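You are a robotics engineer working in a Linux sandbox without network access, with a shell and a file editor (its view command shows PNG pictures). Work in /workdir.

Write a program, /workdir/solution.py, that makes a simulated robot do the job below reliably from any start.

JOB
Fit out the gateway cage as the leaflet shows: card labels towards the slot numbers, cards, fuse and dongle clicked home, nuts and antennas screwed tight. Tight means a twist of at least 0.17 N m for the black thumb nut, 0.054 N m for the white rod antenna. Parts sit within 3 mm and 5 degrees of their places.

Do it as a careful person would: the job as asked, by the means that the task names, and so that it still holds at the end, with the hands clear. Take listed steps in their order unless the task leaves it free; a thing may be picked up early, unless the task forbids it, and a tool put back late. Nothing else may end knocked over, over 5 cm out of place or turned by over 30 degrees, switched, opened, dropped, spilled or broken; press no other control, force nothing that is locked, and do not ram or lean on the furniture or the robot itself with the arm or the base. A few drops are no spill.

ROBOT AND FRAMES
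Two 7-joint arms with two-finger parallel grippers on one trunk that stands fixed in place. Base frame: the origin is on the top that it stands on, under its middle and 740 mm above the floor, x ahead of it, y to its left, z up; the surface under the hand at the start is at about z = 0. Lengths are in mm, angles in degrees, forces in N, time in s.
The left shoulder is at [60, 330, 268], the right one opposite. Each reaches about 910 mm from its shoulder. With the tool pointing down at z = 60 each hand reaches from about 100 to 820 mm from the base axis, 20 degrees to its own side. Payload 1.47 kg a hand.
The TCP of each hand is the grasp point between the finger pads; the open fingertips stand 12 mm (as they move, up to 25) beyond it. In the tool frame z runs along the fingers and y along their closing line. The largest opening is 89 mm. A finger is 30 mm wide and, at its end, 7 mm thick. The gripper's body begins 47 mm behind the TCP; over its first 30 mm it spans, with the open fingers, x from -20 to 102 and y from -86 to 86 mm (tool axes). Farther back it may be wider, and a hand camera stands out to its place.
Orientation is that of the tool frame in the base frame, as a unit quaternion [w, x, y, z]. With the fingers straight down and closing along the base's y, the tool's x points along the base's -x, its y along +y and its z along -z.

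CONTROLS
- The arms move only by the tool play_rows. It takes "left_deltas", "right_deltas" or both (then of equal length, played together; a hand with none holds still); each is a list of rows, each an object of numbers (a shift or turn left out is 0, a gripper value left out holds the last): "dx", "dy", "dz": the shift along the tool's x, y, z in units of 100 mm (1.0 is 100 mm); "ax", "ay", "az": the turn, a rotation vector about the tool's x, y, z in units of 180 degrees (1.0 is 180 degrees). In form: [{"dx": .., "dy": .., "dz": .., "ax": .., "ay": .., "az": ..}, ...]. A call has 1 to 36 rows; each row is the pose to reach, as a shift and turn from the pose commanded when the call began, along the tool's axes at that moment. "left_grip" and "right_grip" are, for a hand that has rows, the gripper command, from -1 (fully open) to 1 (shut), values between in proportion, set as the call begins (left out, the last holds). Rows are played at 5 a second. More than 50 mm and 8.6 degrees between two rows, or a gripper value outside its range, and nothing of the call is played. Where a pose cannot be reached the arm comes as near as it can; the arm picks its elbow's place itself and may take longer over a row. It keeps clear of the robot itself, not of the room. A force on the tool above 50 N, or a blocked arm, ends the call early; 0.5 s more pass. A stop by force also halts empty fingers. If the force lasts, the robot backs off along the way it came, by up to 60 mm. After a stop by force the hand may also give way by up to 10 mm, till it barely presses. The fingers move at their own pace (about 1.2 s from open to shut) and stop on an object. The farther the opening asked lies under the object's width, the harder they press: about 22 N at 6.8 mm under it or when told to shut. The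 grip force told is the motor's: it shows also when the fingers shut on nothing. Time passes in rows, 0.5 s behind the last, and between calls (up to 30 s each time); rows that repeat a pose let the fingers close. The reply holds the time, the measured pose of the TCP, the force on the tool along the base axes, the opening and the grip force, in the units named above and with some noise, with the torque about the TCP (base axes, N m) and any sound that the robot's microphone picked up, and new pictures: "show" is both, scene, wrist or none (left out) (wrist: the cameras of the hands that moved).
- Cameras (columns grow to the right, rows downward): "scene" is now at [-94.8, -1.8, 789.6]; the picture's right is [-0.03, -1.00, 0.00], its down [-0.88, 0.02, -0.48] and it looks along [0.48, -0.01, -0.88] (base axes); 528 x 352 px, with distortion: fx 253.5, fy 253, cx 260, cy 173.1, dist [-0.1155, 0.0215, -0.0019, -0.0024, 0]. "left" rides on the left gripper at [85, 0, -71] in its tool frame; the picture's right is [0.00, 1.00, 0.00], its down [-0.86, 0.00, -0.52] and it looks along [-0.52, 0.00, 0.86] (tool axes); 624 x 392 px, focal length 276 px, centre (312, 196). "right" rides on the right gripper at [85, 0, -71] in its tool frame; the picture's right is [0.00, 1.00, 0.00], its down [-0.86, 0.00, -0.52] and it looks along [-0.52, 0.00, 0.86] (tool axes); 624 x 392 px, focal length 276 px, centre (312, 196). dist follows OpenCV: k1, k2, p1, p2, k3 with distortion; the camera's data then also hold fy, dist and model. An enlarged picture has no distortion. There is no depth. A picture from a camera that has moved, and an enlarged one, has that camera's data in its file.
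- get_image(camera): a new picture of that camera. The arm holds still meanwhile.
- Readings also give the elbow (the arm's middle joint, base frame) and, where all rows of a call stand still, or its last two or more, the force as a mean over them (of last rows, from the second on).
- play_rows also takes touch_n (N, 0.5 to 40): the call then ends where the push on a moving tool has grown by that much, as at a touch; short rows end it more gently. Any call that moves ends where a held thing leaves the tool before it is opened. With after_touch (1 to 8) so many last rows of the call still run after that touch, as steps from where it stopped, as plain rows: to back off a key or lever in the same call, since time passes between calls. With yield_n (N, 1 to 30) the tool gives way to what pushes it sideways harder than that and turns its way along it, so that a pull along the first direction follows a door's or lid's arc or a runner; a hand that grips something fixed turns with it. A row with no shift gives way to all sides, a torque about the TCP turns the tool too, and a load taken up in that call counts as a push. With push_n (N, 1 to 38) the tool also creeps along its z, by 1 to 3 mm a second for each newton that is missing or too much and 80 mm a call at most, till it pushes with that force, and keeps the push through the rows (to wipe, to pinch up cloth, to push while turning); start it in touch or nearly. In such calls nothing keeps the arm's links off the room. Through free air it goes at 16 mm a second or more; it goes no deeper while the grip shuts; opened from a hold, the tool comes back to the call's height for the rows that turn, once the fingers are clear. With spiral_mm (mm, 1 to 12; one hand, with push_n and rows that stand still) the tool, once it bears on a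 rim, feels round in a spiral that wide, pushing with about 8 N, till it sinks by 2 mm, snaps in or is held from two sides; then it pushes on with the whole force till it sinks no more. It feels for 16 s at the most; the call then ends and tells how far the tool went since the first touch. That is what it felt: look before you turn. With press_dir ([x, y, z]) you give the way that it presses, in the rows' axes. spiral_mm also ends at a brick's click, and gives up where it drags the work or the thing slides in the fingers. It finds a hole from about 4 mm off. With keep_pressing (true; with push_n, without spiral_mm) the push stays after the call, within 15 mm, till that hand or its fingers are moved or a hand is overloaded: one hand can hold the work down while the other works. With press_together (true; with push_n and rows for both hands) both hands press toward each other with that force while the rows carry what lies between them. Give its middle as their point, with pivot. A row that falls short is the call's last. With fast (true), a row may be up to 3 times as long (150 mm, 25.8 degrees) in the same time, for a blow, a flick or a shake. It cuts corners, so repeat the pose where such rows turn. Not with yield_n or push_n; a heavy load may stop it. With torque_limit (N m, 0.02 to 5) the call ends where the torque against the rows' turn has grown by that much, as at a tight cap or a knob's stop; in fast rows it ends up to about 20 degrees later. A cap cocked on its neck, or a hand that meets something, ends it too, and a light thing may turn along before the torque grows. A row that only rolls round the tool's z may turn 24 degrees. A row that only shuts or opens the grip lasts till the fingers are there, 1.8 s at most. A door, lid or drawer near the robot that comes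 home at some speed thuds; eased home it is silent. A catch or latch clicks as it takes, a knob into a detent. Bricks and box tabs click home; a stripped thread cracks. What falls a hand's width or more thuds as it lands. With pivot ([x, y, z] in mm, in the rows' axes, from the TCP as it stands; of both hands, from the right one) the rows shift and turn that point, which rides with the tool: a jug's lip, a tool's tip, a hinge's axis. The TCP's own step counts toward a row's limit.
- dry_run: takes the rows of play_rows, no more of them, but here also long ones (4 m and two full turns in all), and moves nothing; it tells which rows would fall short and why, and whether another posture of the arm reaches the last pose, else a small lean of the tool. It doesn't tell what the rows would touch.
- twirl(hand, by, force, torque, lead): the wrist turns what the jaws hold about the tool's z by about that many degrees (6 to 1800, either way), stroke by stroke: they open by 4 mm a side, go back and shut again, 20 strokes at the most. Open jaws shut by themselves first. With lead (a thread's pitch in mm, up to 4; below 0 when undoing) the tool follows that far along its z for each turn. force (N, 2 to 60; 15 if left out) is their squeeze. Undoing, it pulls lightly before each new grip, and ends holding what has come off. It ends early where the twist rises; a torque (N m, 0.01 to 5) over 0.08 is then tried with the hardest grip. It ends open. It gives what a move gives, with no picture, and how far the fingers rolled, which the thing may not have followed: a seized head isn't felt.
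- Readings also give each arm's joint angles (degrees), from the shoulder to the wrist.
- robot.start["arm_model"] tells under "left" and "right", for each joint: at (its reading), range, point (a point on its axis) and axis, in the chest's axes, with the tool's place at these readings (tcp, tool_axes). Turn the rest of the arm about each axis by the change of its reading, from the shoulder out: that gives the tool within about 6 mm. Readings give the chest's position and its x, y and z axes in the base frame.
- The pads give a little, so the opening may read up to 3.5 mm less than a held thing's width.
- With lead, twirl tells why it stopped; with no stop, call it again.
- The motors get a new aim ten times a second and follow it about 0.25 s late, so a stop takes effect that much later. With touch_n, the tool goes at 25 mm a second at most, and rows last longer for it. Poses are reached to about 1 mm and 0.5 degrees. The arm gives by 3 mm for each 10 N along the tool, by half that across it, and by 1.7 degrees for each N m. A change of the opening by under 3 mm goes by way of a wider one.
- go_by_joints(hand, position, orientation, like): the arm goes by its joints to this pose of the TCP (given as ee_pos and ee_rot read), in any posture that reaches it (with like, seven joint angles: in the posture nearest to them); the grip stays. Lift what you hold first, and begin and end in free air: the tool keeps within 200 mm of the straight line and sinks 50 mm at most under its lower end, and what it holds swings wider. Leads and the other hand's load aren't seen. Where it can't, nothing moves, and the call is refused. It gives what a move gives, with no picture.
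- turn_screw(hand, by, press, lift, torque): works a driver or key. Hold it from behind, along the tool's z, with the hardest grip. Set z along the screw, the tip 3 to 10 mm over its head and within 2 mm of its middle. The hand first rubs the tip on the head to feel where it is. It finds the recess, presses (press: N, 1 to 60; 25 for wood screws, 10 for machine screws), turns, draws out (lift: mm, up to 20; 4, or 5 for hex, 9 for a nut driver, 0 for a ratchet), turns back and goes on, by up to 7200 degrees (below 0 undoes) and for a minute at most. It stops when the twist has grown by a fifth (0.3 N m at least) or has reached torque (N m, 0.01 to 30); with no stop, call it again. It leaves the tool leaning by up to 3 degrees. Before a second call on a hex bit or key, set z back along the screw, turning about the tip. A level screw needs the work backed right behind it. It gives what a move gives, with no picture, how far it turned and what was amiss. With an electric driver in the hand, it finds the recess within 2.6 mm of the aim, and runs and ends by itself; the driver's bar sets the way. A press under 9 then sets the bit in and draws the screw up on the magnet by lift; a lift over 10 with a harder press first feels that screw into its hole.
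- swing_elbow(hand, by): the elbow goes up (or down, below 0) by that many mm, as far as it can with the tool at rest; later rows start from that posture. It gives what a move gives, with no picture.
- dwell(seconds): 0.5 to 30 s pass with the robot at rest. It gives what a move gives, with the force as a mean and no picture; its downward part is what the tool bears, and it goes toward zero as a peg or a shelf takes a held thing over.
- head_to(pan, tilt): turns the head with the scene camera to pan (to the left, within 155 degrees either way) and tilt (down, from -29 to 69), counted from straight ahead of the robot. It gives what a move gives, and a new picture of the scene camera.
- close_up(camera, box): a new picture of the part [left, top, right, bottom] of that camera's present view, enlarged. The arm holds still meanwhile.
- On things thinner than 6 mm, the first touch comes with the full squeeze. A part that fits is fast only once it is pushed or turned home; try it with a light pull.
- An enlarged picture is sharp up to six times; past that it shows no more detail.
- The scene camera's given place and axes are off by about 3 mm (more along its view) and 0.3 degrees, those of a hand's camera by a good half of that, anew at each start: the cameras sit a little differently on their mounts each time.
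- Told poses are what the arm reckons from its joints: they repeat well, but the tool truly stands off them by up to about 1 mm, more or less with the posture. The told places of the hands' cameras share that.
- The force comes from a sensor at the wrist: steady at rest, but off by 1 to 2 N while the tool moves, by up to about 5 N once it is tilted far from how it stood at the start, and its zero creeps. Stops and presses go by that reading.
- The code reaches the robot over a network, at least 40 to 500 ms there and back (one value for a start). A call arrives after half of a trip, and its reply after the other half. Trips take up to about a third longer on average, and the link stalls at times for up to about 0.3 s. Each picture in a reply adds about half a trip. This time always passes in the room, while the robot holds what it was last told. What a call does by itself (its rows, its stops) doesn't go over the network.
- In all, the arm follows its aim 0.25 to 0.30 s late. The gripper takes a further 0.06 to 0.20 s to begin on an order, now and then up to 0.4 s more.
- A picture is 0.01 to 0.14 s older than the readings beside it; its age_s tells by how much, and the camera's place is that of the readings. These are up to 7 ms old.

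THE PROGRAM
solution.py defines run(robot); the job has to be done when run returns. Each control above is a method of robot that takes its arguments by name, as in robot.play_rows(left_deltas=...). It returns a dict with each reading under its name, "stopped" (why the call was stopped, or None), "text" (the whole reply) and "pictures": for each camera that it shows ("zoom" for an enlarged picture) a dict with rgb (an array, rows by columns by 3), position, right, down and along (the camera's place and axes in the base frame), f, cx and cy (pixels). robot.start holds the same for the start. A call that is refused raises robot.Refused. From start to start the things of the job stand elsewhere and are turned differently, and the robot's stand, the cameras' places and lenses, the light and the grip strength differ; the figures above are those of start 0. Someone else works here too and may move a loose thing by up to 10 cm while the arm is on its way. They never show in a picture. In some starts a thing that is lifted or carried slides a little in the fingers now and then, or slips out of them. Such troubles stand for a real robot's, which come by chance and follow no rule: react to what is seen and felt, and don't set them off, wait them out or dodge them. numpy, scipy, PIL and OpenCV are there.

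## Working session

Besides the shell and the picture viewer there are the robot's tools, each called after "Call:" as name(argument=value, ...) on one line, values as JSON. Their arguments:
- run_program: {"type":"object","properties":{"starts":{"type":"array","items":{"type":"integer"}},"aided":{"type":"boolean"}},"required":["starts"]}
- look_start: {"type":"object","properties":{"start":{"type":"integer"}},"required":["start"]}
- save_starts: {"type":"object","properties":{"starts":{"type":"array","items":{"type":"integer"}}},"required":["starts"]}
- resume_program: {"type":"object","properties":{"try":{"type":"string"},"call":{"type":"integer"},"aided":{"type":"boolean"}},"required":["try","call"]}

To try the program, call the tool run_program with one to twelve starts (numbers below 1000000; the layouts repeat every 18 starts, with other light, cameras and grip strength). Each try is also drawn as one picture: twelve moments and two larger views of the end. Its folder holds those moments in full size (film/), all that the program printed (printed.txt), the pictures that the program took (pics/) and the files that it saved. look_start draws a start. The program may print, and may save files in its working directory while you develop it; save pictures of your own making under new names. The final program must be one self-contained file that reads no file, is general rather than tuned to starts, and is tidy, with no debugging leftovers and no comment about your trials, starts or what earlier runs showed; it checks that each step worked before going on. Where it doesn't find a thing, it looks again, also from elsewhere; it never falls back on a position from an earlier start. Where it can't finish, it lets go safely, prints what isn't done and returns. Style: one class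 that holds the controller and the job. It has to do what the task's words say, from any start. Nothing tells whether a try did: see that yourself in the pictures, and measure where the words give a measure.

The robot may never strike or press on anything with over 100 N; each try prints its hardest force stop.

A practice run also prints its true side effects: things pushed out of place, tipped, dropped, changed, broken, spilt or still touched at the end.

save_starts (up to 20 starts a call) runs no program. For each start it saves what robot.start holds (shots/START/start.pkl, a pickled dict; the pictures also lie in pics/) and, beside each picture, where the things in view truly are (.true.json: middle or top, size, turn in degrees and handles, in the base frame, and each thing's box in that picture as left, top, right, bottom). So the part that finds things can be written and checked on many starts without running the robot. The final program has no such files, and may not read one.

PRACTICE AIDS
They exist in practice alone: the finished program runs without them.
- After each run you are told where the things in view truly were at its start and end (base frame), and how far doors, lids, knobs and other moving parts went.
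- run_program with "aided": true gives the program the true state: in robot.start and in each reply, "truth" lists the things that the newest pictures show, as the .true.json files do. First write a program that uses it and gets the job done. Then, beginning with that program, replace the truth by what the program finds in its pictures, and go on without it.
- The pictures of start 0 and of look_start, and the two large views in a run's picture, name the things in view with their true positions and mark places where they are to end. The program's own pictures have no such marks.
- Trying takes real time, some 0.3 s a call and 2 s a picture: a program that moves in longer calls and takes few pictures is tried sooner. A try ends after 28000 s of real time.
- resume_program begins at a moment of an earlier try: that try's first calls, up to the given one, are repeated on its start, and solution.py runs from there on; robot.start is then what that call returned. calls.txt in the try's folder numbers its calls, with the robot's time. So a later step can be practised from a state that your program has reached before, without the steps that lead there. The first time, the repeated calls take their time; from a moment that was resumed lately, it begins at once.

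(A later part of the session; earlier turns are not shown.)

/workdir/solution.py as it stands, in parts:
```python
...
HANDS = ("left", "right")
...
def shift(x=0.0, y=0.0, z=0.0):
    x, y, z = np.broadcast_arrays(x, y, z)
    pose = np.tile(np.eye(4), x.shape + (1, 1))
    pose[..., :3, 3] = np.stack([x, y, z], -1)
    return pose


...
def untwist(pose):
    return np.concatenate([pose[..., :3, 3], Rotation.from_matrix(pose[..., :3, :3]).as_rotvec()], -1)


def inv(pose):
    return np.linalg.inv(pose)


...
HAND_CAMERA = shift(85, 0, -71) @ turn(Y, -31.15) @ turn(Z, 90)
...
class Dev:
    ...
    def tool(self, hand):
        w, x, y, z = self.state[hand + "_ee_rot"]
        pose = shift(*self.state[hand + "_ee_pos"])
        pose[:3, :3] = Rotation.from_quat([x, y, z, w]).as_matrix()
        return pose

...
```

Call:
run_program(starts=[1,2,3,4,5,7,8,9], aided=true)

```text
start 1: the program ran to its end; ended at 250 s after 180 calls; force stops 0; side effects: none; picture: runs/010_start1/film.png
truly, at the start (base frame, mm): gateway cage middle [336.0, -160.0, 51.0], turned -90.0 degrees; white dust filter middle [408.0, -521.0, 48.0], turned -90.0 degrees; fan cassette middle [491.0, -219.0, 44.0], turned -32.0 degrees; lock bar middle [264.0, 125.0, 16.0], turned -90.0 degrees; red supply card middle [458.0, -47.0, 12.0], turned -130.0 degrees; green input card middle [202.0, -285.0, 8.0], turned -81.0 degrees; yellow radio card middle [414.0, 311.0, 10.0], turned 92.0 degrees; black logic card middle [233.0, -561.0, 15.0], turned -81.0 degrees; green input card middle [109.0, 124.0, 8.0], turned -25.0 degrees; blue network card middle [408.0, 45.0, 48.0], turned -90.0 degrees; orange radio card middle [408.0, 125.0, 48.0], turned -90.0 degrees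; black thumb nut middle [231.0, -38.0, 9.0], turned 138.0 degrees; black thumb nut middle [180.0, -31.0, 9.0], turned -22.0 degrees; brown fuse carrier middle [359.0, -300.0, 7.0], turned 178.0 degrees; purple licence dongle middle [286.0, -470.0, 26.0], turned -90.0 degrees; white rod antenna middle [286.0, -365.0, 36.0], turned -90.0 degrees
truly, at the end (base frame, mm): gateway cage middle [336.0, -160.0, 51.0], turned -90.0 degrees; white dust filter middle [408.0, -521.0, 48.0], turned -90.0 degrees; fan cassette middle [491.0, -219.0, 44.0], turned -32.0 degrees; lock bar middle [264.0, 125.0, 16.0], turned -90.0 degrees; red supply card middle [458.0, -47.0, 12.0], turned -130.0 degrees; green input card middle [202.0, -285.0, 8.0], turned -81.0 degrees; yellow radio card middle [414.0, 311.0, 10.0], turned 92.0 degrees; black logic card middle [233.0, -561.0, 15.0], turned -81.0 degrees; green input card middle [109.0, 124.0, 8.0], turned -25.0 degrees; blue network card middle [408.0, 45.0, 48.0], turned -90.0 degrees; orange radio card middle [408.0, 125.0, 48.0], turned -90.0 degrees; black thumb nut middle [231.0, -38.0, 9.0], turned 138.0 degrees; black thumb nut middle [180.0, -31.0, 9.0], turned -22.0 degrees; brown fuse carrier middle [359.0, -300.0, 7.0], turned 178.0 degrees; purple licence dongle middle [286.0, -470.0, 26.0], turned -90.0 degrees; white rod antenna middle [286.0, -365.0, 36.0], turned -90.0 degrees
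survey 90.1 91
end 250.1 219 17 3

start 2: the program ran to its end; ended at 325 s after 176 calls; force stops 0; side effects: none; picture: runs/010_start2/film.png
truly, at the start (base frame, mm): gateway cage middle [272.0, -163.0, 51.0], turned 93.0 degrees; white dust filter middle [408.0, -521.0, 48.0], turned -90.0 degrees; fan cassette middle [268.0, -608.0, 44.0], turned 87.0 degrees; lock bar middle [264.0, 125.0, 16.0], turned -90.0 degrees; red supply card middle [132.0, 61.0, 8.0], turned 53.0 degrees; green input card middle [190.0, -483.0, 9.0], turned -167.0 degrees; yellow radio card middle [644.0, 118.0, 8.0], turned -21.0 degrees; black logic card middle [436.0, -269.0, 8.0], turned -104.0 degrees; green input card middle [408.0, 165.0, 48.0], turned -90.0 degrees; blue network card middle [408.0, 45.0, 48.0], turned -90.0 degrees; orange radio card middle [470.0, -109.0, 8.0], turned 116.0 degrees; black thumb nut middle [373.0, -144.0, 9.0], turned -67.0 degrees; black thumb nut middle [489.0, 301.0, 9.0], turned 146.0 degrees; brown fuse carrier middle [385.0, -332.0, 21.0], turned 89.0 degrees; purple licence dongle middle [286.0, -470.0, 26.0], turned -90.0 degrees; white rod antenna middle [286.0, -365.0, 36.0], turned -90.0 degrees
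truly, at the end (base frame, mm): gateway cage middle [272.0, -163.0, 51.0], turned 93.0 degrees; white dust filter middle [408.0, -521.0, 48.0], turned -90.0 degrees; fan cassette middle [268.0, -608.0, 44.0], turned 87.0 degrees; lock bar middle [264.0, 125.0, 16.0], turned -90.0 degrees; red supply card middle [132.0, 61.0, 8.0], turned 53.0 degrees; green input card middle [190.0, -483.0, 9.0], turned -167.0 degrees; yellow radio card middle [644.0, 118.0, 8.0], turned -21.0 degrees; black logic card middle [436.0, -269.0, 8.0], turned -104.0 degrees; green input card middle [408.0, 165.0, 48.0], turned -90.0 degrees; blue network card middle [408.0, 45.0, 48.0], turned -90.0 degrees; orange radio card middle [470.0, -109.0, 8.0], turned 116.0 degrees; black thumb nut middle [373.0, -144.0, 9.0], turned -67.0 degrees; black thumb nut middle [489.0, 301.0, 9.0], turned 146.0 degrees; brown fuse carrier middle [385.0, -332.0, 21.0], turned 89.0 degrees; purple licence dongle middle [286.0, -470.0, 26.0], turned -90.0 degrees; white rod antenna middle [286.0, -365.0, 36.0], turned -90.0 degrees
survey 121.3 114
end 324.4 268 16 3

start 3: the program crashed; ended at 160 s after 109 calls; force stops 0; side effects: none; picture: runs/010_start3/film.png
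truly, at the start (base frame, mm): gateway cage middle [303.0, -186.0, 51.0], turned -97.0 degrees; white dust filter middle [408.0, -521.0, 48.0], turned -90.0 degrees; fan cassette middle [408.0, -465.0, 48.0], turned -90.0 degrees; lock bar middle [264.0, 125.0, 16.0], turned -90.0 degrees; red supply card middle [474.0, -92.0, 14.0], turned -145.0 degrees; green input card middle [408.0, -365.0, 48.0], turned -90.0 degrees; yellow radio card middle [174.0, 171.0, 8.0], turned -179.0 degrees; black logic card middle [357.0, -582.0, 12.0], turned -95.0 degrees; green input card middle [534.0, 213.0, 8.0], turned -172.0 degrees; blue network card middle [411.0, 30.0, 48.0], turned 88.0 degrees; orange radio card middle [408.0, 125.0, 48.0], turned -90.0 degrees; black thumb nut middle [314.0, 38.0, 13.0], turned 19.0 degrees; black thumb nut middle [313.0, 155.0, 13.0], turned -96.0 degrees; brown fuse carrier middle [333.0, -417.0, 21.0], turned 2.0 degrees; purple licence dongle middle [286.0, -470.0, 26.0], turned -90.0 degrees; white rod antenna middle [286.0, -365.0, 36.0], turned -90.0 degrees
truly, at the end (base frame, mm): gateway cage middle [303.0, -186.0, 51.0], turned -97.0 degrees; white dust filter middle [408.0, -521.0, 48.0], turned -90.0 degrees; fan cassette middle [408.0, -465.0, 48.0], turned -90.0 degrees; lock bar middle [264.0, 125.0, 16.0], turned -90.0 degrees; red supply card middle [474.0, -92.0, 14.0], turned -145.0 degrees; green input card middle [408.0, -365.0, 48.0], turned -90.0 degrees; yellow radio card middle [174.0, 171.0, 8.0], turned -179.0 degrees; black logic card middle [357.0, -582.0, 12.0], turned -95.0 degrees; green input card middle [534.0, 213.0, 8.0], turned -172.0 degrees; blue network card middle [411.0, 30.0, 48.0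], turned 88.0 degrees; orange radio card middle [408.0, 125.0, 48.0], turned -90.0 degrees; black thumb nut middle [314.0, 38.0, 13.0], turned 19.0 degrees; black thumb nut middle [313.0, 155.0, 13.0], turned -96.0 degrees; brown fuse carrier middle [333.0, -417.0, 21.0], turned 2.0 degrees; purple licence dongle middle [286.0, -470.0, 26.0], turned -90.0 degrees; white rod antenna middle [286.0, -365.0, 36.0], turned -90.0 degrees
survey 108.2 103
Traceback (most recent call last):
  File "solution.py", line 457, in run
    if go(h,c+v*260,c,(0,8)):
       ~~^^^^^^^^^^^^^^^^^^^
  File "solution.py", line 429, in go
    d.travel(h,c.joints[0]); e=abs(d.joints(h)-c.joints[0]).max()
    ~~~~~~~~^^^^^^^^^^^^^^^
  File "solution.py", line 384, in travel
    for joints in self.route(hand, goal):
                  ~~~~~~~~~~^^^^^^^^^^^^
  File "solution.py", line 376, in route
    raise RuntimeError(f"no free way for the {hand} arm")
RuntimeError: no free way for the left arm

start 4: the program ran to its end; ended at 277 s after 172 calls; force stops 0; side effects: none; picture: runs/010_start4/film.png
truly, at the start (base frame, mm): gateway cage middle [336.0, -160.0, 51.0], turned -90.0 degrees; white dust filter middle [408.0, -521.0, 48.0], turned -90.0 degrees; fan cassette middle [504.0, -314.0, 44.0], turned 3.0 degrees; lock bar middle [264.0, 125.0, 16.0], turned -90.0 degrees; red supply card middle [408.0, 85.0, 48.0], turned -90.0 degrees; green input card middle [229.0, -514.0, 17.0], turned 129.0 degrees; yellow radio card middle [204.0, 207.0, 17.0], turned 122.0 degrees; black logic card middle [448.0, -223.0, 11.0], turned -168.0 degrees; green input card middle [408.0, 165.0, 48.0], turned -90.0 degrees; blue network card middle [609.0, 117.0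, 8.0], turned -19.0 degrees; orange radio card middle [202.0, -166.0, 8.0], turned -175.0 degrees; black thumb nut middle [298.0, 109.0, 13.0], turned 85.0 degrees; black thumb nut middle [306.0, 205.0, 13.0], turned 10.0 degrees; brown fuse carrier middle [578.0, -516.0, 17.0], turned 164.0 degrees; purple licence dongle middle [290.0, -470.0, 27.0], turned -90.0 degrees; white rod antenna middle [286.0, -365.0, 36.0], turned -90.0 degrees
truly, at the end (base frame, mm): gateway cage middle [336.0, -160.0, 51.0], turned -90.0 degrees; white dust filter middle [408.0, -521.0, 48.0], turned -90.0 degrees; fan cassette middle [504.0, -314.0, 44.0], turned 3.0 degrees; lock bar middle [264.0, 125.0, 16.0], turned -90.0 degrees; red supply card middle [408.0, 85.0, 48.0], turned -90.0 degrees; green input card middle [229.0, -514.0, 17.0], turned 129.0 degrees; yellow radio card middle [204.0, 207.0, 17.0], turned 122.0 degrees; black logic card middle [448.0, -223.0, 11.0], turned -168.0 degrees; green input card middle [408.0, 165.0, 48.0], turned -90.0 degrees; blue network card middle [609.0, 117.0, 8.0], turned -19.0 degrees; orange radio card middle [202.0, -166.0, 8.0], turned -175.0 degrees; black thumb nut middle [298.0, 109.0, 13.0], turned 85.0 degrees; black thumb nut middle [306.0, 205.0, 13.0], turned 10.0 degrees; brown fuse carrier middle [578.0, -516.0, 17.0], turned 164.0 degrees; purple licence dongle middle [290.0, -470.0, 27.0], turned -90.0 degrees; white rod antenna middle [286.0, -365.0, 36.0], turned -90.0 degrees
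survey 98.8 93
end 277.2 241 16 3

start 5: the program ran to its end; ended at 240 s after 176 calls; force stops 0; side effects: none; picture: runs/010_start5/film.png
truly, at the start (base frame, mm): gateway cage middle [324.0, -143.0, 51.0], turned -87.0 degrees; white dust filter middle [417.0, -502.0, 48.0], turned -85.0 degrees; fan cassette middle [331.0, -407.0, 48.0], turned -170.0 degrees; lock bar middle [264.0, 125.0, 16.0], turned -90.0 degrees; red supply card middle [408.0, 85.0, 48.0], turned -90.0 degrees; green input card middle [270.0, -614.0, 12.0], turned 90.0 degrees; yellow radio card middle [117.0, 66.0, 21.0], turned -134.0 degrees; black logic card middle [219.0, -348.0, 12.0], turned -176.0 degrees; green input card middle [154.0, 137.0, 8.0], turned 23.0 degrees; blue network card middle [476.0, -126.0, 8.0], turned -177.0 degrees; orange radio card middle [408.0, 125.0, 48.0], turned -90.0 degrees; black thumb nut middle [315.0, 41.0, 13.0], turned 41.0 degrees; black thumb nut middle [422.0, 187.0, 13.0], turned -117.0 degrees; brown fuse carrier middle [403.0, -573.0, 17.0], turned -47.0 degrees; purple licence dongle middle [291.0, -461.0, 26.0], turned -85.0 degrees; white rod antenna middle [282.0, -356.0, 36.0], turned -85.0 degrees
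truly, at the end (base frame, mm): gateway cage middle [324.0, -143.0, 51.0], turned -87.0 degrees; white dust filter middle [417.0, -502.0, 48.0], turned -85.0 degrees; fan cassette middle [331.0, -407.0, 48.0], turned -170.0 degrees; lock bar middle [264.0, 125.0, 16.0], turned -90.0 degrees; red supply card middle [408.0, 85.0, 48.0], turned -90.0 degrees; green input card middle [270.0, -614.0, 12.0], turned 90.0 degrees; yellow radio card middle [117.0, 66.0, 21.0], turned -134.0 degrees; black logic card middle [219.0, -348.0, 12.0], turned -176.0 degrees; green input card middle [154.0, 137.0, 8.0], turned 23.0 degrees; blue network card middle [476.0, -126.0, 8.0], turned -177.0 degrees; orange radio card middle [408.0, 125.0, 48.0], turned -90.0 degrees; black thumb nut middle [315.0, 41.0, 13.0], turned 41.0 degrees; black thumb nut middle [422.0, 187.0, 13.0], turned -117.0 degrees; brown fuse carrier middle [403.0, -573.0, 17.0], turned -47.0 degrees; purple licence dongle middle [291.0, -461.0, 26.0], turned -85.0 degrees; white rod antenna middle [282.0, -356.0, 36.0], turned -85.0 degrees
survey 87.9 89
end 240.1 217 16 3

start 7: the program ran to its end; ended at 346 s after 184 calls; force stops 0; side effects: none; picture: runs/010_start7/film.png
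truly, at the start (base frame, mm): gateway cage middle [336.0, 40.0, 51.0], turned -90.0 degrees; white dust filter middle [408.0, -321.0, 48.0], turned -90.0 degrees; fan cassette middle [469.0, -44.0, 44.0], turned -125.0 degrees; lock bar middle [264.0, 325.0, 16.0], turned -90.0 degrees; red supply card middle [208.0, 280.0, 16.0], turned 156.0 degrees; green input card middle [467.0, 112.0, 8.0], turned 48.0 degrees; yellow radio card middle [365.0, 467.0, 12.0], turned 93.0 degrees; black logic card middle [571.0, -277.0, 8.0], turned -155.0 degrees; green input card middle [202.0, 140.0, 8.0], turned -16.0 degrees; blue network card middle [408.0, 245.0, 48.0], turned -90.0 degrees; orange radio card middle [408.0, 325.0, 48.0], turned -90.0 degrees; black thumb nut middle [587.0, 287.0, 9.0], turned 124.0 degrees; black thumb nut middle [214.0, 45.0, 9.0], turned 101.0 degrees; purple licence dongle middle [286.0, -270.0, 26.0], turned -90.0 degrees; white rod antenna middle [286.0, -165.0, 36.0], turned -90.0 degrees; white rod antenna middle [286.0, -215.0, 36.0], turned -90.0 degrees
truly, at the end (base frame, mm): gateway cage middle [336.0, 40.0, 51.0], turned -90.0 degrees; white dust filter middle [408.0, -321.0, 48.0], turned -90.0 degrees; fan cassette middle [469.0, -44.0, 44.0], turned -125.0 degrees; lock bar middle [264.0, 325.0, 16.0], turned -90.0 degrees; red supply card middle [208.0, 280.0, 16.0], turned 156.0 degrees; green input card middle [467.0, 112.0, 8.0], turned 48.0 degrees; yellow radio card middle [365.0, 467.0, 12.0], turned 93.0 degrees; black logic card middle [571.0, -277.0, 8.0], turned -155.0 degrees; green input card middle [202.0, 140.0, 8.0], turned -16.0 degrees; blue network card middle [408.0, 245.0, 48.0], turned -90.0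 degrees; orange radio card middle [408.0, 325.0, 48.0], turned -90.0 degrees; black thumb nut middle [587.0, 287.0, 9.0], turned 124.0 degrees; black thumb nut middle [214.0, 45.0, 9.0], turned 101.0 degrees; purple licence dongle middle [286.0, -270.0, 26.0], turned -90.0 degrees; white rod antenna middle [286.0, -165.0, 36.0], turned -90.0 degrees; white rod antenna middle [286.0, -215.0, 36.0], turned -90.0 degrees
survey 132.6 116
end 345.8 285 17 5

start 8: the program ran to its end; ended at 290 s after 172 calls; force stops 0; side effects: none; picture: runs/010_start8/film.png
truly, at the start (base frame, mm): gateway cage middle [319.0, -71.0, 51.0], turned 79.0 degrees; white dust filter middle [416.0, -416.0, 48.0], turned -90.0 degrees; fan cassette middle [416.0, -360.0, 48.0], turned -90.0 degrees; lock bar middle [264.0, 225.0, 16.0], turned -90.0 degrees; red supply card middle [408.0, 185.0, 48.0], turned -90.0 degrees; green input card middle [290.0, -297.0, 19.0], turned 2.0 degrees; yellow radio card middle [327.0, 159.0, 42.0], turned 176.0 degrees; black logic card middle [263.0, -504.0, 15.0], turned -90.0 degrees; green input card middle [593.0, 217.0, 8.0], turned 5.0 degrees; blue network card middle [408.0, 145.0, 48.0], turned -90.0 degrees; orange radio card middle [408.0, 225.0, 48.0], turned -90.0 degrees; black thumb nut middle [158.0, 195.0, 9.0], turned 145.0 degrees; black thumb nut middle [440.0, 79.0, 9.0], turned 145.0 degrees; brown fuse carrier middle [513.0, -428.0, 7.0], turned 92.0 degrees; purple licence dongle middle [294.0, -364.0, 26.0], turned -90.0 degrees; white rod antenna middle [329.0, -257.0, 10.0], turned -88.0 degrees
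truly, at the end (base frame, mm): gateway cage middle [319.0, -71.0, 51.0], turned 79.0 degrees; white dust filter middle [416.0, -416.0, 48.0], turned -90.0 degrees; fan cassette middle [416.0, -360.0, 48.0], turned -90.0 degrees; lock bar middle [264.0, 225.0, 16.0], turned -90.0 degrees; red supply card middle [408.0, 185.0, 48.0], turned -90.0 degrees; green input card middle [290.0, -297.0, 19.0], turned 2.0 degrees; yellow radio card middle [327.0, 159.0, 42.0], turned 176.0 degrees; black logic card middle [263.0, -504.0, 15.0], turned -90.0 degrees; green input card middle [593.0, 217.0, 8.0], turned 5.0 degrees; blue network card middle [408.0, 145.0, 48.0], turned -90.0 degrees; orange radio card middle [408.0, 225.0, 48.0], turned -90.0 degrees; black thumb nut middle [158.0, 195.0, 9.0], turned 145.0 degrees; black thumb nut middle [440.0, 79.0, 9.0], turned 145.0 degrees; brown fuse carrier middle [513.0, -428.0, 7.0], turned 92.0 degrees; purple licence dongle middle [294.0, -364.0, 26.0], turned -90.0 degrees; white rod antenna middle [329.0, -257.0, 10.0], turned -88.0 degrees
survey 113.4 99
end 290.1 245 16 3

start 9: the program ran to its end; ended at 295 s after 177 calls; force stops 0; side effects: none; picture: runs/010_start9/film.png
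truly, at the start (base frame, mm): gateway cage middle [336.0, -160.0, 51.0], turned -90.0 degrees; white dust filter middle [408.0, -521.0, 48.0], turned -90.0 degrees; fan cassette middle [149.0, -439.0, 44.0], turned -22.0 degrees; lock bar middle [264.0, 125.0, 16.0], turned -90.0 degrees; red supply card middle [408.0, 84.0, 48.0], turned -91.0 degrees; green input card middle [453.0, -161.0, 8.0], turned 177.0 degrees; yellow radio card middle [492.0, 252.0, 49.0], turned -47.0 degrees; black logic card middle [217.0, -114.0, 8.0], turned -16.0 degrees; green input card middle [409.0, 164.0, 48.0], turned -91.0 degrees; blue network card middle [246.0, 35.0, 20.0], turned 180.0 degrees; orange radio card middle [626.0, 118.0, 8.0], turned -1.0 degrees; black thumb nut middle [316.0, 50.0, 13.0], turned 20.0 degrees; black thumb nut middle [160.0, 25.0, 9.0], turned 77.0 degrees; brown fuse carrier middle [419.0, -301.0, 17.0], turned 107.0 degrees; purple licence dongle middle [286.0, -470.0, 26.0], turned -90.0 degrees; white rod antenna middle [286.0, -365.0, 36.0], turned -90.0 degrees
truly, at the end (base frame, mm): gateway cage middle [336.0, -160.0, 51.0], turned -90.0 degrees; white dust filter middle [408.0, -521.0, 48.0], turned -90.0 degrees; lock bar middle [264.0, 125.0, 16.0], turned -90.0 degrees; red supply card middle [408.0, 84.0, 48.0], turned -91.0 degrees; green input card middle [453.0, -161.0, 8.0], turned 177.0 degrees; yellow radio card middle [492.0, 252.0, 49.0], turned -47.0 degrees; black logic card middle [217.0, -114.0, 8.0], turned -16.0 degrees; green input card middle [409.0, 164.0, 48.0], turned -91.0 degrees; blue network card middle [246.0, 35.0, 20.0], turned 180.0 degrees; orange radio card middle [626.0, 118.0, 8.0], turned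 -1.0 degrees; black thumb nut middle [316.0, 50.0, 13.0], turned 20.0 degrees; black thumb nut middle [160.0, 25.0, 9.0], turned 77.0 degrees; brown fuse carrier middle [419.0, -301.0, 17.0], turned 107.0 degrees; purple licence dongle middle [286.0, -470.0, 26.0], turned -90.0 degrees; white rod antenna middle [286.0, -365.0, 36.0], turned -90.0 degrees; white rod antenna middle [286.0, -415.0, 36.0], turned -90.0 degrees
survey 113.8 102
end 295.0 252 17 3
```

Call:
run_program(starts=[10,11,12,13,14,15,16,17], aided=true)

```text
start 10: the program ran to its end; ended at 316 s after 168 calls; force stops 0; side effects: none; picture: runs/011_start10/film.png
truly, at the start (base frame, mm): gateway cage middle [336.0, -60.0, 51.0], turned -90.0 degrees; white dust filter middle [408.0, -421.0, 48.0], turned -90.0 degrees; fan cassette middle [408.0, -365.0, 48.0], turned -90.0 degrees; lock bar middle [264.0, 225.0, 16.0], turned -90.0 degrees; red supply card middle [417.0, 269.0, 28.0], turned 167.0 degrees; green input card middle [66.0, -179.0, 8.0], turned 165.0 degrees; yellow radio card middle [199.0, 174.0, 12.0], turned -160.0 degrees; black logic card middle [408.0, -309.0, 48.0], turned -90.0 degrees; green input card middle [405.0, 364.0, 11.0], turned 87.0 degrees; blue network card middle [179.0, -24.0, 8.0], turned 155.0 degrees; orange radio card middle [483.0, -123.0, 8.0], turned -164.0 degrees; black thumb nut middle [605.0, 188.0, 9.0], turned 79.0 degrees; black thumb nut middle [463.0, -34.0, 9.0], turned -92.0 degrees; brown fuse carrier middle [321.0, -361.0, 21.0], turned 36.0 degrees; purple licence dongle middle [286.0, -370.0, 26.0], turned -90.0 degrees; white rod antenna middle [286.0, -265.0, 36.0], turned -90.0 degrees
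truly, at the end (base frame, mm): gateway cage middle [336.0, -60.0, 51.0], turned -90.0 degrees; white dust filter middle [408.0, -421.0, 48.0], turned -90.0 degrees; fan cassette middle [408.0, -365.0, 48.0], turned -90.0 degrees; lock bar middle [264.0, 225.0, 16.0], turned -90.0 degrees; red supply card middle [417.0, 269.0, 28.0], turned 167.0 degrees; green input card middle [66.0, -179.0, 8.0], turned 165.0 degrees; yellow radio card middle [199.0, 174.0, 12.0], turned -160.0 degrees; black logic card middle [408.0, -309.0, 48.0], turned -90.0 degrees; green input card middle [405.0, 364.0, 11.0], turned 87.0 degrees; blue network card middle [179.0, -24.0, 8.0], turned 155.0 degrees; orange radio card middle [483.0, -123.0, 8.0], turned -164.0 degrees; black thumb nut middle [605.0, 188.0, 9.0], turned 79.0 degrees; black thumb nut middle [463.0, -34.0, 9.0], turned -92.0 degrees; brown fuse carrier middle [321.0, -361.0, 21.0], turned 36.0 degrees; purple licence dongle middle [286.0, -370.0, 26.0], turned -90.0 degrees; white rod antenna middle [286.0, -265.0, 36.0], turned -90.0 degrees
survey 128.4 110
end 315.8 263 16 3

start 11: the program ran to its end; ended at 269 s after 174 calls; force stops 0; side effects: none; picture: runs/011_start11/film.png
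truly, at the start (base frame, mm): gateway cage middle [247.0, 28.0, 51.0], turned -3.0 degrees; white dust filter middle [358.0, -371.0, 48.0], turned -90.0 degrees; fan cassette middle [387.0, -252.0, 48.0], turned 8.0 degrees; lock bar middle [214.0, 275.0, 16.0], turned -90.0 degrees; red supply card middle [358.0, 235.0, 48.0], turned -90.0 degrees; green input card middle [434.0, -123.0, 8.0], turned -80.0 degrees; yellow radio card middle [603.0, 275.0, 8.0], turned -33.0 degrees; black logic card middle [153.0, -164.0, 12.0], turned 136.0 degrees; green input card middle [455.0, 81.0, 8.0], turned 0.0 degrees; blue network card middle [281.0, 291.0, 44.0], turned -17.0 degrees; orange radio card middle [358.0, 274.0, 48.0], turned -90.0 degrees; black thumb nut middle [74.0, 146.0, 9.0], turned 120.0 degrees; black thumb nut middle [148.0, 199.0, 9.0], turned -1.0 degrees; purple licence dongle middle [236.0, -320.0, 26.0], turned -90.0 degrees; white rod antenna middle [236.0, -215.0, 36.0], turned -90.0 degrees; white rod antenna middle [236.0, -265.0, 36.0], turned -90.0 degrees
truly, at the end (base frame, mm): gateway cage middle [247.0, 28.0, 51.0], turned -3.0 degrees; white dust filter middle [358.0, -371.0, 48.0], turned -90.0 degrees; fan cassette middle [387.0, -252.0, 48.0], turned 8.0 degrees; lock bar middle [214.0, 275.0, 16.0], turned -90.0 degrees; red supply card middle [358.0, 235.0, 48.0], turned -90.0 degrees; green input card middle [434.0, -123.0, 8.0], turned -80.0 degrees; yellow radio card middle [603.0, 275.0, 8.0], turned -33.0 degrees; black logic card middle [153.0, -164.0, 12.0], turned 136.0 degrees; green input card middle [455.0, 81.0, 8.0], turned 0.0 degrees; blue network card middle [281.0, 291.0, 44.0], turned -17.0 degrees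; orange radio card middle [358.0, 274.0, 48.0], turned -90.0 degrees; black thumb nut middle [74.0, 146.0, 9.0], turned 120.0 degrees; black thumb nut middle [148.0, 199.0, 9.0], turned -1.0 degrees; purple licence dongle middle [236.0, -320.0, 26.0], turned -90.0 degrees; white rod antenna middle [236.0, -215.0, 36.0], turned -90.0 degrees; white rod antenna middle [236.0, -265.0, 36.0], turned -90.0 degrees
skip 200 341;survey 99.3 88
end 269.1 233 17 3

start 12: the program ran to its end; ended at 328 s after 175 calls; force stops 0; side effects: none; picture: runs/011_start12/film.png
truly, at the start (base frame, mm): gateway cage middle [336.0, -60.0, 51.0], turned -90.0 degrees; white dust filter middle [403.0, -419.0, 48.0], turned -91.0 degrees; fan cassette middle [198.0, -168.0, 44.0], turned -73.0 degrees; lock bar middle [264.0, 225.0, 16.0], turned -90.0 degrees; red supply card middle [408.0, 185.0, 48.0], turned -90.0 degrees; green input card middle [530.0, -317.0, 12.0], turned 26.0 degrees; yellow radio card middle [205.0, 269.0, 12.0], turned -171.0 degrees; black logic card middle [441.0, -342.0, 48.0], turned -11.0 degrees; green input card middle [417.0, 419.0, 10.0], turned 80.0 degrees; blue network card middle [223.0, 52.0, 8.0], turned 171.0 degrees; orange radio card middle [474.0, -13.0, 8.0], turned 162.0 degrees; black thumb nut middle [300.0, 366.0, 9.0], turned 98.0 degrees; black thumb nut middle [190.0, -98.0, 9.0], turned -138.0 degrees; brown fuse carrier middle [247.0, -473.0, 17.0], turned 83.0 degrees; purple licence dongle middle [282.0, -365.0, 26.0], turned -91.0 degrees; white rod antenna middle [284.0, -260.0, 36.0], turned -91.0 degrees
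truly, at the end (base frame, mm): gateway cage middle [336.0, -60.0, 51.0], turned -90.0 degrees; white dust filter middle [403.0, -419.0, 48.0], turned -91.0 degrees; fan cassette middle [198.0, -168.0, 44.0], turned -73.0 degrees; lock bar middle [264.0, 225.0, 16.0], turned -90.0 degrees; red supply card middle [408.0, 185.0, 48.0], turned -90.0 degrees; green input card middle [530.0, -317.0, 12.0], turned 26.0 degrees; yellow radio card middle [205.0, 269.0, 12.0], turned -171.0 degrees; black logic card middle [441.0, -342.0, 48.0], turned -11.0 degrees; green input card middle [417.0, 419.0, 10.0], turned 80.0 degrees; blue network card middle [223.0, 52.0, 8.0], turned 171.0 degrees; orange radio card middle [474.0, -13.0, 8.0], turned 162.0 degrees; black thumb nut middle [300.0, 366.0, 9.0], turned 98.0 degrees; black thumb nut middle [190.0, -98.0, 9.0], turned -138.0 degrees; brown fuse carrier middle [247.0, -473.0, 17.0], turned 83.0 degrees; purple licence dongle middle [282.0, -365.0, 26.0], turned -91.0 degrees; white rod antenna middle [284.0, -260.0, 36.0], turned -91.0 degrees
survey 128.0 114
end 327.3 278 16 3

start 13: the program ran to its end; ended at 290 s after 193 calls; force stops 0; side effects: none; picture: runs/011_start13/film.png
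truly, at the start (base frame, mm): gateway cage middle [336.0, 240.0, 51.0], turned -90.0 degrees; white dust filter middle [408.0, -121.0, 48.0], turned -90.0 degrees; fan cassette middle [379.0, -224.0, 44.0], turned -83.0 degrees; lock bar middle [264.0, 525.0, 16.0], turned -90.0 degrees; red supply card middle [480.0, 189.0, 8.0], turned 151.0 degrees; green input card middle [178.0, 136.0, 8.0], turned -116.0 degrees; yellow radio card middle [434.0, 589.0, 28.0], turned 5.0 degrees; black logic card middle [153.0, -28.0, 8.0], turned -162.0 degrees; blue network card middle [408.0, 445.0, 48.0], turned -90.0 degrees; orange radio card middle [408.0, 525.0, 48.0], turned -90.0 degrees; black thumb nut middle [348.0, 390.0, 9.0], turned -104.0 degrees; black thumb nut middle [512.0, 362.0, 9.0], turned -48.0 degrees; brown fuse carrier middle [395.0, 84.0, 17.0], turned -167.0 degrees; purple licence dongle middle [286.0, -70.0, 26.0], turned -90.0 degrees; white rod antenna middle [286.0, 35.0, 36.0], turned -90.0 degrees; white rod antenna middle [286.0, -15.0, 36.0], turned -90.0 degrees
truly, at the end (base frame, mm): gateway cage middle [336.0, 240.0, 51.0], turned -90.0 degrees; white dust filter middle [408.0, -121.0, 48.0], turned -90.0 degrees; fan cassette middle [379.0, -224.0, 44.0], turned -83.0 degrees; lock bar middle [264.0, 525.0, 16.0], turned -90.0 degrees; red supply card middle [480.0, 189.0, 8.0], turned 151.0 degrees; green input card middle [178.0, 136.0, 8.0], turned -116.0 degrees; black logic card middle [153.0, -28.0, 8.0], turned -162.0 degrees; green input card middle [122.0, 454.0, 8.0], turned 12.0 degrees; blue network card middle [408.0, 445.0, 48.0], turned -90.0 degrees; orange radio card middle [408.0, 525.0, 48.0], turned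 -90.0 degrees; black thumb nut middle [348.0, 390.0, 9.0], turned -104.0 degrees; black thumb nut middle [512.0, 362.0, 9.0], turned -48.0 degrees; brown fuse carrier middle [395.0, 84.0, 17.0], turned -167.0 degrees; purple licence dongle middle [286.0, -70.0, 26.0], turned -90.0 degrees; white rod antenna middle [286.0, 35.0, 36.0], turned -90.0 degrees; white rod antenna middle [286.0, -15.0, 36.0], turned -90.0 degrees
survey 97.6 89
end 290.0 252 19 3

start 14: the program crashed; ended at 178 s after 131 calls; force stops 0; side effects: none; picture: runs/011_start14/film.png
truly, at the start (base frame, mm): gateway cage middle [305.0, -44.0, 51.0], turned -78.0 degrees; white dust filter middle [408.0, -421.0, 48.0], turned -90.0 degrees; fan cassette middle [191.0, -512.0, 44.0], turned 97.0 degrees; lock bar middle [253.0, 234.0, 16.0], turned -90.0 degrees; red supply card middle [397.0, 193.0, 48.0], turned -90.0 degrees; green input card middle [419.0, -320.0, 24.0], turned -174.0 degrees; yellow radio card middle [397.0, 313.0, 48.0], turned -90.0 degrees; black logic card middle [474.0, -105.0, 17.0], turned 72.0 degrees; green input card middle [397.0, 273.0, 48.0], turned -90.0 degrees; blue network card middle [396.0, 153.0, 48.0], turned -90.0 degrees; orange radio card middle [397.0, 233.0, 48.0], turned -90.0 degrees; black thumb nut middle [207.0, 315.0, 9.0], turned -32.0 degrees; brown fuse carrier middle [145.0, -254.0, 17.0], turned -80.0 degrees; purple licence dongle middle [286.0, -370.0, 26.0], turned -90.0 degrees; white rod antenna middle [286.0, -265.0, 36.0], turned -90.0 degrees; white rod antenna middle [286.0, -315.0, 36.0], turned -90.0 degrees
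truly, at the end (base frame, mm): gateway cage middle [305.0, -44.0, 51.0], turned -78.0 degrees; white dust filter middle [408.0, -421.0, 48.0], turned -90.0 degrees; fan cassette middle [191.0, -512.0, 44.0], turned 97.0 degrees; lock bar middle [253.0, 234.0, 16.0], turned -90.0 degrees; red supply card middle [397.0, 193.0, 48.0], turned -90.0 degrees; green input card middle [419.0, -320.0, 24.0], turned -174.0 degrees; yellow radio card middle [397.0, 313.0, 48.0], turned -90.0 degrees; black logic card middle [474.0, -105.0, 17.0], turned 72.0 degrees; green input card middle [397.0, 273.0, 48.0], turned -90.0 degrees; blue network card middle [396.0, 153.0, 48.0], turned -90.0 degrees; orange radio card middle [397.0, 233.0, 48.0], turned -90.0 degrees; black thumb nut middle [207.0, 315.0, 9.0], turned -32.0 degrees; brown fuse carrier middle [145.0, -254.0, 17.0], turned -80.0 degrees; purple licence dongle middle [286.0, -370.0, 26.0], turned -90.0 degrees; white rod antenna middle [286.0, -265.0, 36.0], turned -90.0 degrees; white rod antenna middle [286.0, -315.0, 36.0], turned -90.0 degrees
survey 97.0 88
Traceback (most recent call last):
  File "solution.py", line 453, in run
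    a0=d.random.uniform(0,360); size=norm(np.array(t['size']))/2+15
                                                   ~^^^^^^^^
KeyError: 'size'

start 15: the program ran to its end; ended at 276 s after 183 calls; force stops 0; side effects: none; picture: runs/011_start15/film.png
truly, at the start (base frame, mm): gateway cage middle [366.0, 125.0, 51.0], turned -88.0 degrees; white dust filter middle [408.0, -221.0, 48.0], turned -90.0 degrees; fan cassette middle [111.0, -97.0, 44.0], turned 137.0 degrees; lock bar middle [264.0, 425.0, 16.0], turned -90.0 degrees; green input card middle [195.0, -252.0, 12.0], turned -110.0 degrees; yellow radio card middle [391.0, 316.0, 29.0], turned -32.0 degrees; black logic card middle [223.0, 38.0, 8.0], turned -160.0 degrees; green input card middle [476.0, 195.0, 8.0], turned 16.0 degrees; blue network card middle [251.0, 234.0, 8.0], turned 176.0 degrees; orange radio card middle [408.0, 425.0, 48.0], turned -90.0 degrees; black thumb nut middle [310.0, 487.0, 13.0], turned -67.0 degrees; black thumb nut middle [265.0, 135.0, 9.0], turned -16.0 degrees; brown fuse carrier middle [401.0, -44.0, 21.0], turned 103.0 degrees; purple licence dongle middle [286.0, -170.0, 26.0], turned -90.0 degrees; white rod antenna middle [286.0, -65.0, 36.0], turned -90.0 degrees; white rod antenna middle [286.0, -115.0, 36.0], turned -90.0 degrees
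truly, at the end (base frame, mm): gateway cage middle [366.0, 125.0, 51.0], turned -88.0 degrees; white dust filter middle [408.0, -221.0, 48.0], turned -90.0 degrees; fan cassette middle [111.0, -97.0, 44.0], turned 137.0 degrees; lock bar middle [264.0, 425.0, 16.0], turned -90.0 degrees; red supply card middle [147.0, 480.0, 8.0], turned 5.0 degrees; green input card middle [195.0, -252.0, 12.0], turned -110.0 degrees; yellow radio card middle [391.0, 316.0, 29.0], turned -32.0 degrees; black logic card middle [223.0, 38.0, 8.0], turned -160.0 degrees; green input card middle [476.0, 195.0, 8.0], turned 16.0 degrees; blue network card middle [251.0, 234.0, 8.0], turned 176.0 degrees; orange radio card middle [408.0, 425.0, 48.0], turned -90.0 degrees; black thumb nut middle [310.0, 487.0, 13.0], turned -67.0 degrees; black thumb nut middle [265.0, 135.0, 9.0], turned -16.0 degrees; brown fuse carrier middle [401.0, -44.0, 21.0], turned 103.0 degrees; purple licence dongle middle [286.0, -170.0, 26.0], turned -90.0 degrees; white rod antenna middle [286.0, -65.0, 36.0], turned -90.0 degrees
survey 96.7 89
end 276.0 238 17 3

start 16: the program crashed; ended at 142 s after 109 calls; force stops 0; side effects: none; picture: runs/011_start16/film.png
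truly, at the start (base frame, mm): gateway cage middle [305.0, -196.0, 51.0], turned 151.0 degrees; white dust filter middle [408.0, -521.0, 48.0], turned -90.0 degrees; fan cassette middle [408.0, -465.0, 48.0], turned -90.0 degrees; lock bar middle [264.0, 125.0, 16.0], turned -90.0 degrees; red supply card middle [408.0, 85.0, 48.0], turned -90.0 degrees; green input card middle [499.0, -242.0, 8.0], turned 180.0 degrees; yellow radio card middle [183.0, 172.0, 12.0], turned 118.0 degrees; black logic card middle [233.0, -389.0, 13.0], turned 175.0 degrees; green input card middle [408.0, 165.0, 48.0], turned -90.0 degrees; blue network card middle [320.0, -38.0, 12.0], turned -103.0 degrees; orange radio card middle [408.0, 125.0, 48.0], turned -90.0 degrees; black thumb nut middle [156.0, -21.0, 9.0], turned -173.0 degrees; black thumb nut middle [514.0, 4.0, 9.0], turned 97.0 degrees; brown fuse carrier middle [434.0, -346.0, 21.0], turned 106.0 degrees; purple licence dongle middle [286.0, -470.0, 26.0], turned -90.0 degrees; white rod antenna middle [287.0, -364.0, 36.0], turned -90.0 degrees
truly, at the end (base frame, mm): gateway cage middle [305.0, -196.0, 51.0], turned 151.0 degrees; white dust filter middle [408.0, -521.0, 48.0], turned -90.0 degrees; fan cassette middle [408.0, -465.0, 48.0], turned -90.0 degrees; lock bar middle [264.0, 125.0, 16.0], turned -90.0 degrees; red supply card middle [408.0, 85.0, 48.0], turned -90.0 degrees; green input card middle [499.0, -242.0, 8.0], turned 180.0 degrees; yellow radio card middle [183.0, 172.0, 12.0], turned 118.0 degrees; black logic card middle [233.0, -389.0, 13.0], turned 175.0 degrees; green input card middle [408.0, 165.0, 48.0], turned -90.0 degrees; blue network card middle [320.0, -38.0, 12.0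], turned -103.0 degrees; orange radio card middle [408.0, 125.0, 48.0], turned -90.0 degrees; black thumb nut middle [156.0, -21.0, 9.0], turned -173.0 degrees; black thumb nut middle [514.0, 4.0, 9.0], turned 97.0 degrees; brown fuse carrier middle [434.0, -346.0, 21.0], turned 106.0 degrees; purple licence dongle middle [286.0, -470.0, 26.0], turned -90.0 degrees; white rod antenna middle [287.0, -364.0, 36.0], turned -90.0 degrees
survey 99.5 94
Traceback (most recent call last):
  File "solution.py", line 457, in run
    if go(h,c+v*260,c,(0,8)):
       ~~^^^^^^^^^^^^^^^^^^^
  File "solution.py", line 429, in go
    d.travel(h,c.joints[0]); e=abs(d.joints(h)-c.joints[0]).max()
    ~~~~~~~~^^^^^^^^^^^^^^^
  File "solution.py", line 384, in travel
    for joints in self.route(hand, goal):
                  ~~~~~~~~~~^^^^^^^^^^^^
  File "solution.py", line 376, in route
    raise RuntimeError(f"no free way for the {hand} arm")
RuntimeError: no free way for the left arm

start 17: the program ran to its end; ended at 315 s after 180 calls; force stops 0; side effects: none; picture: runs/011_start17/film.png
truly, at the start (base frame, mm): gateway cage middle [296.0, -162.0, 51.0], turned -81.0 degrees; white dust filter middle [408.0, -521.0, 48.0], turned -90.0 degrees; fan cassette middle [404.0, -594.0, 44.0], turned 81.0 degrees; lock bar middle [264.0, 125.0, 16.0], turned -90.0 degrees; red supply card middle [408.0, 85.0, 48.0], turned -90.0 degrees; green input card middle [454.0, -257.0, 8.0], turned -102.0 degrees; yellow radio card middle [554.0, 279.0, 8.0], turned 74.0 degrees; black logic card middle [445.0, -400.0, 48.0], turned 11.0 degrees; green input card middle [408.0, 165.0, 48.0], turned -90.0 degrees; blue network card middle [197.0, 178.0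, 14.0], turned -157.0 degrees; orange radio card middle [461.0, -163.0, 8.0], turned -153.0 degrees; black thumb nut middle [375.0, 20.0, 13.0], turned 98.0 degrees; black thumb nut middle [183.0, 44.0, 9.0], turned -167.0 degrees; brown fuse carrier middle [249.0, -610.0, 17.0], turned -139.0 degrees; purple licence dongle middle [286.0, -470.0, 26.0], turned -90.0 degrees; white rod antenna middle [286.0, -365.0, 36.0], turned -90.0 degrees
truly, at the end (base frame, mm): gateway cage middle [296.0, -162.0, 51.0], turned -81.0 degrees; white dust filter middle [408.0, -521.0, 48.0], turned -90.0 degrees; fan cassette middle [404.0, -594.0, 44.0], turned 81.0 degrees; lock bar middle [264.0, 125.0, 16.0], turned -90.0 degrees; red supply card middle [408.0, 85.0, 48.0], turned -90.0 degrees; green input card middle [454.0, -257.0, 8.0], turned -102.0 degrees; yellow radio card middle [554.0, 279.0, 8.0], turned 74.0 degrees; black logic card middle [445.0, -400.0, 48.0], turned 11.0 degrees; green input card middle [408.0, 165.0, 48.0], turned -90.0 degrees; blue network card middle [197.0, 178.0, 14.0], turned -157.0 degrees; orange radio card middle [461.0, -163.0, 8.0], turned -153.0 degrees; black thumb nut middle [375.0, 20.0, 13.0], turned 98.0 degrees; black thumb nut middle [183.0, 44.0, 9.0], turned -167.0 degrees; purple licence dongle middle [286.0, -470.0, 26.0], turned -90.0 degrees; white rod antenna middle [286.0, -365.0, 36.0], turned -90.0 degrees; white rod antenna middle [286.0, -415.0, 36.0], turned -90.0 degrees
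survey 120.8 105
end 315.2 267 17 3
```

```bash
cd /workdir
cat > dev/mkdata.py <<'E'
import pickle,json,glob,os,numpy as np
from PIL import Image
os.makedirs('data',exist_ok=True)
def ld(f):
    p=json.load(open(f[:-4]+'.json'));p={k:(np.array(v) if isinstance(v,list) else v) for k,v in p.items()};p['rgb']=np.array(Image.open(f).convert('RGB'));return p
for s in range(18):
    run=sorted(glob.glob(f'runs/009_start{s}')+glob.glob(f'runs/01[01]_start{s}'))[-1]
    D=dict(start=pickle.load(open(f'shots/{s}/start.pkl','rb')),room=[],survey=[],cal=[],finger=[],close=[]);T=[]
    for c in ('scene','left','right'): T+=json.load(open(f'shots/{s}/pics/000_{c}.true.json'))['things']
    if os.path.exists(run+'/log.pkl'):
        for tag,h,st,p in pickle.load(open(run+'/log.pkl','rb'))[1]:
            T+=st.pop('truth',[]); p=dict(p,hand=h,state=st,tag=tag); D[tag if isinstance(tag,str) else 'close'].append(p)
    else:
        h=None;n=0
        for f in sorted(glob.glob(run+'/pics/*.png'))[3:]:
            k=f.split('_')[-1][:-4];p=ld(f)
            if k=='scene': D['room'].append(p)
            elif k!='zoom': h=k;n=0;D['survey'].append(dict(p,hand=h))
            else:
                n+=1;D['cal' if n<5 else 'finger' if n<7 else 'close'].append(dict(p,hand=h if n<7 else 'left',tag=None))
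    U=[]
    for t in T:
        if 'size' not in t: print(s,t); continue
        if not any(u['name']==t['name'] and np.abs(np.subtract(u['centre'],t['centre'])).max()<4 for u in U): U.append(t)
    D['truth']=U; print(s,len(U),[len(D[k]) for k in ('survey','cal','finger','close')],[(t['name'],t['centre'],t['tilt']) for t in U if ('fuse' in t['name'] and s in(7,11)) or ('nut' in t['name'] and s==14) or ('antenna' in t['name'] and s==8)])
    pickle.dump(D,open(f'data/{s}.pkl','wb'))
E
python3 dev/mkdata.py | uniq | cut -c1-250; python3 -c "
from solution import *
np.set_printoptions(precision=2,suppress=True)
for s in (0,1,2):
  D=pickle.load(open(f'data/{s}.pkl','rb'));d=Dev(Record(start=D['start']))
  for h in HANDS:
    E=[]
    for p in D['survey']+D['close']:
        if p['hand']!=h: continue
        d.state=p['state'];C=shift(*p['position']);C[:3,:3]=np.c_[p['right'],p['down'],p['along']]
        E.append(untwist(inv(d.tool(h)@HAND_CAMERA)@C)*[1,1,1,57.3,57.3,57.3])
    print(s,h,np.mean(E,0),np.std(E,0))
"
```

```text
0 17 [24, 0, 0, 54] []
1 17 [26, 8, 4, 46] []
2 17 [26, 8, 4, 45] []
3 16 [26, 8, 4, 15] []
4 17 [26, 8, 4, 45] []
5 16 [26, 8, 4, 45] []
6 {'name': 'blue test lead', 'centre': [330.0, 275.0, 3.0], 'corners': [[237.0, 295.0, 6.0], [237.0, 255.0, 6.0], [408.0, 261.0, 2.0], [407.0, 289.0, 2.0]], 'top_z': 6.0}
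6 20 [22, 0, 0, 58] []
7 17 [26, 8, 4, 47] [('brown fuse carrier', [190.0, -393.0, 17.0], 0)]
8 16 [25, 8, 4, 44] [('white rod antenna', [329.0, -257.0, 10.0], 90)]
9 17 [26, 8, 4, 47] []
10 16 [25, 8, 4, 42] []
11 17 [24, 8, 4, 44] [('brown fuse carrier', [29.0, -222.0, 17.0], 0)]
12 16 [25, 8, 4, 45] []
13 19 [26, 8, 4, 54] []
14 16 [25, 8, 4, 26] [('black thumb nut', [207.0, 315.0, 9.0], 0)]
15 17 [25, 8, 4, 47] []
16 16 [26, 8, 4, 15] []
17 17 [26, 8, 4, 48] []
0 left [ 0.13 -0.14 -0.18  0.03 -0.02 -0.02] [0.36 0.42 0.28 0.09 0.08 0.07]
0 right [-0.1  -0.32  0.88  0.02 -0.01 -0.02] [0.42 0.34 0.23 0.09 0.12 0.1 ]
1 left [ 0.06 -0.24 -0.12  0.04 -0.01 -0.01] [0.31 0.33 0.19 0.08 0.06 0.06]
1 right [-0.05 -0.25  0.64  0.03 -0.   -0.  ] [0.24 0.22 0.18 0.08 0.08 0.06]
2 left [-0.01 -0.22 -0.26  0.   -0.01  0.14] [0.56 0.5  0.35 0.09 0.15 0.1 ]
2 right [-0.   -0.46  0.82 -0.03 -0.03  0.12] [0.37 0.38 0.31 0.09 0.08 0.09]
```

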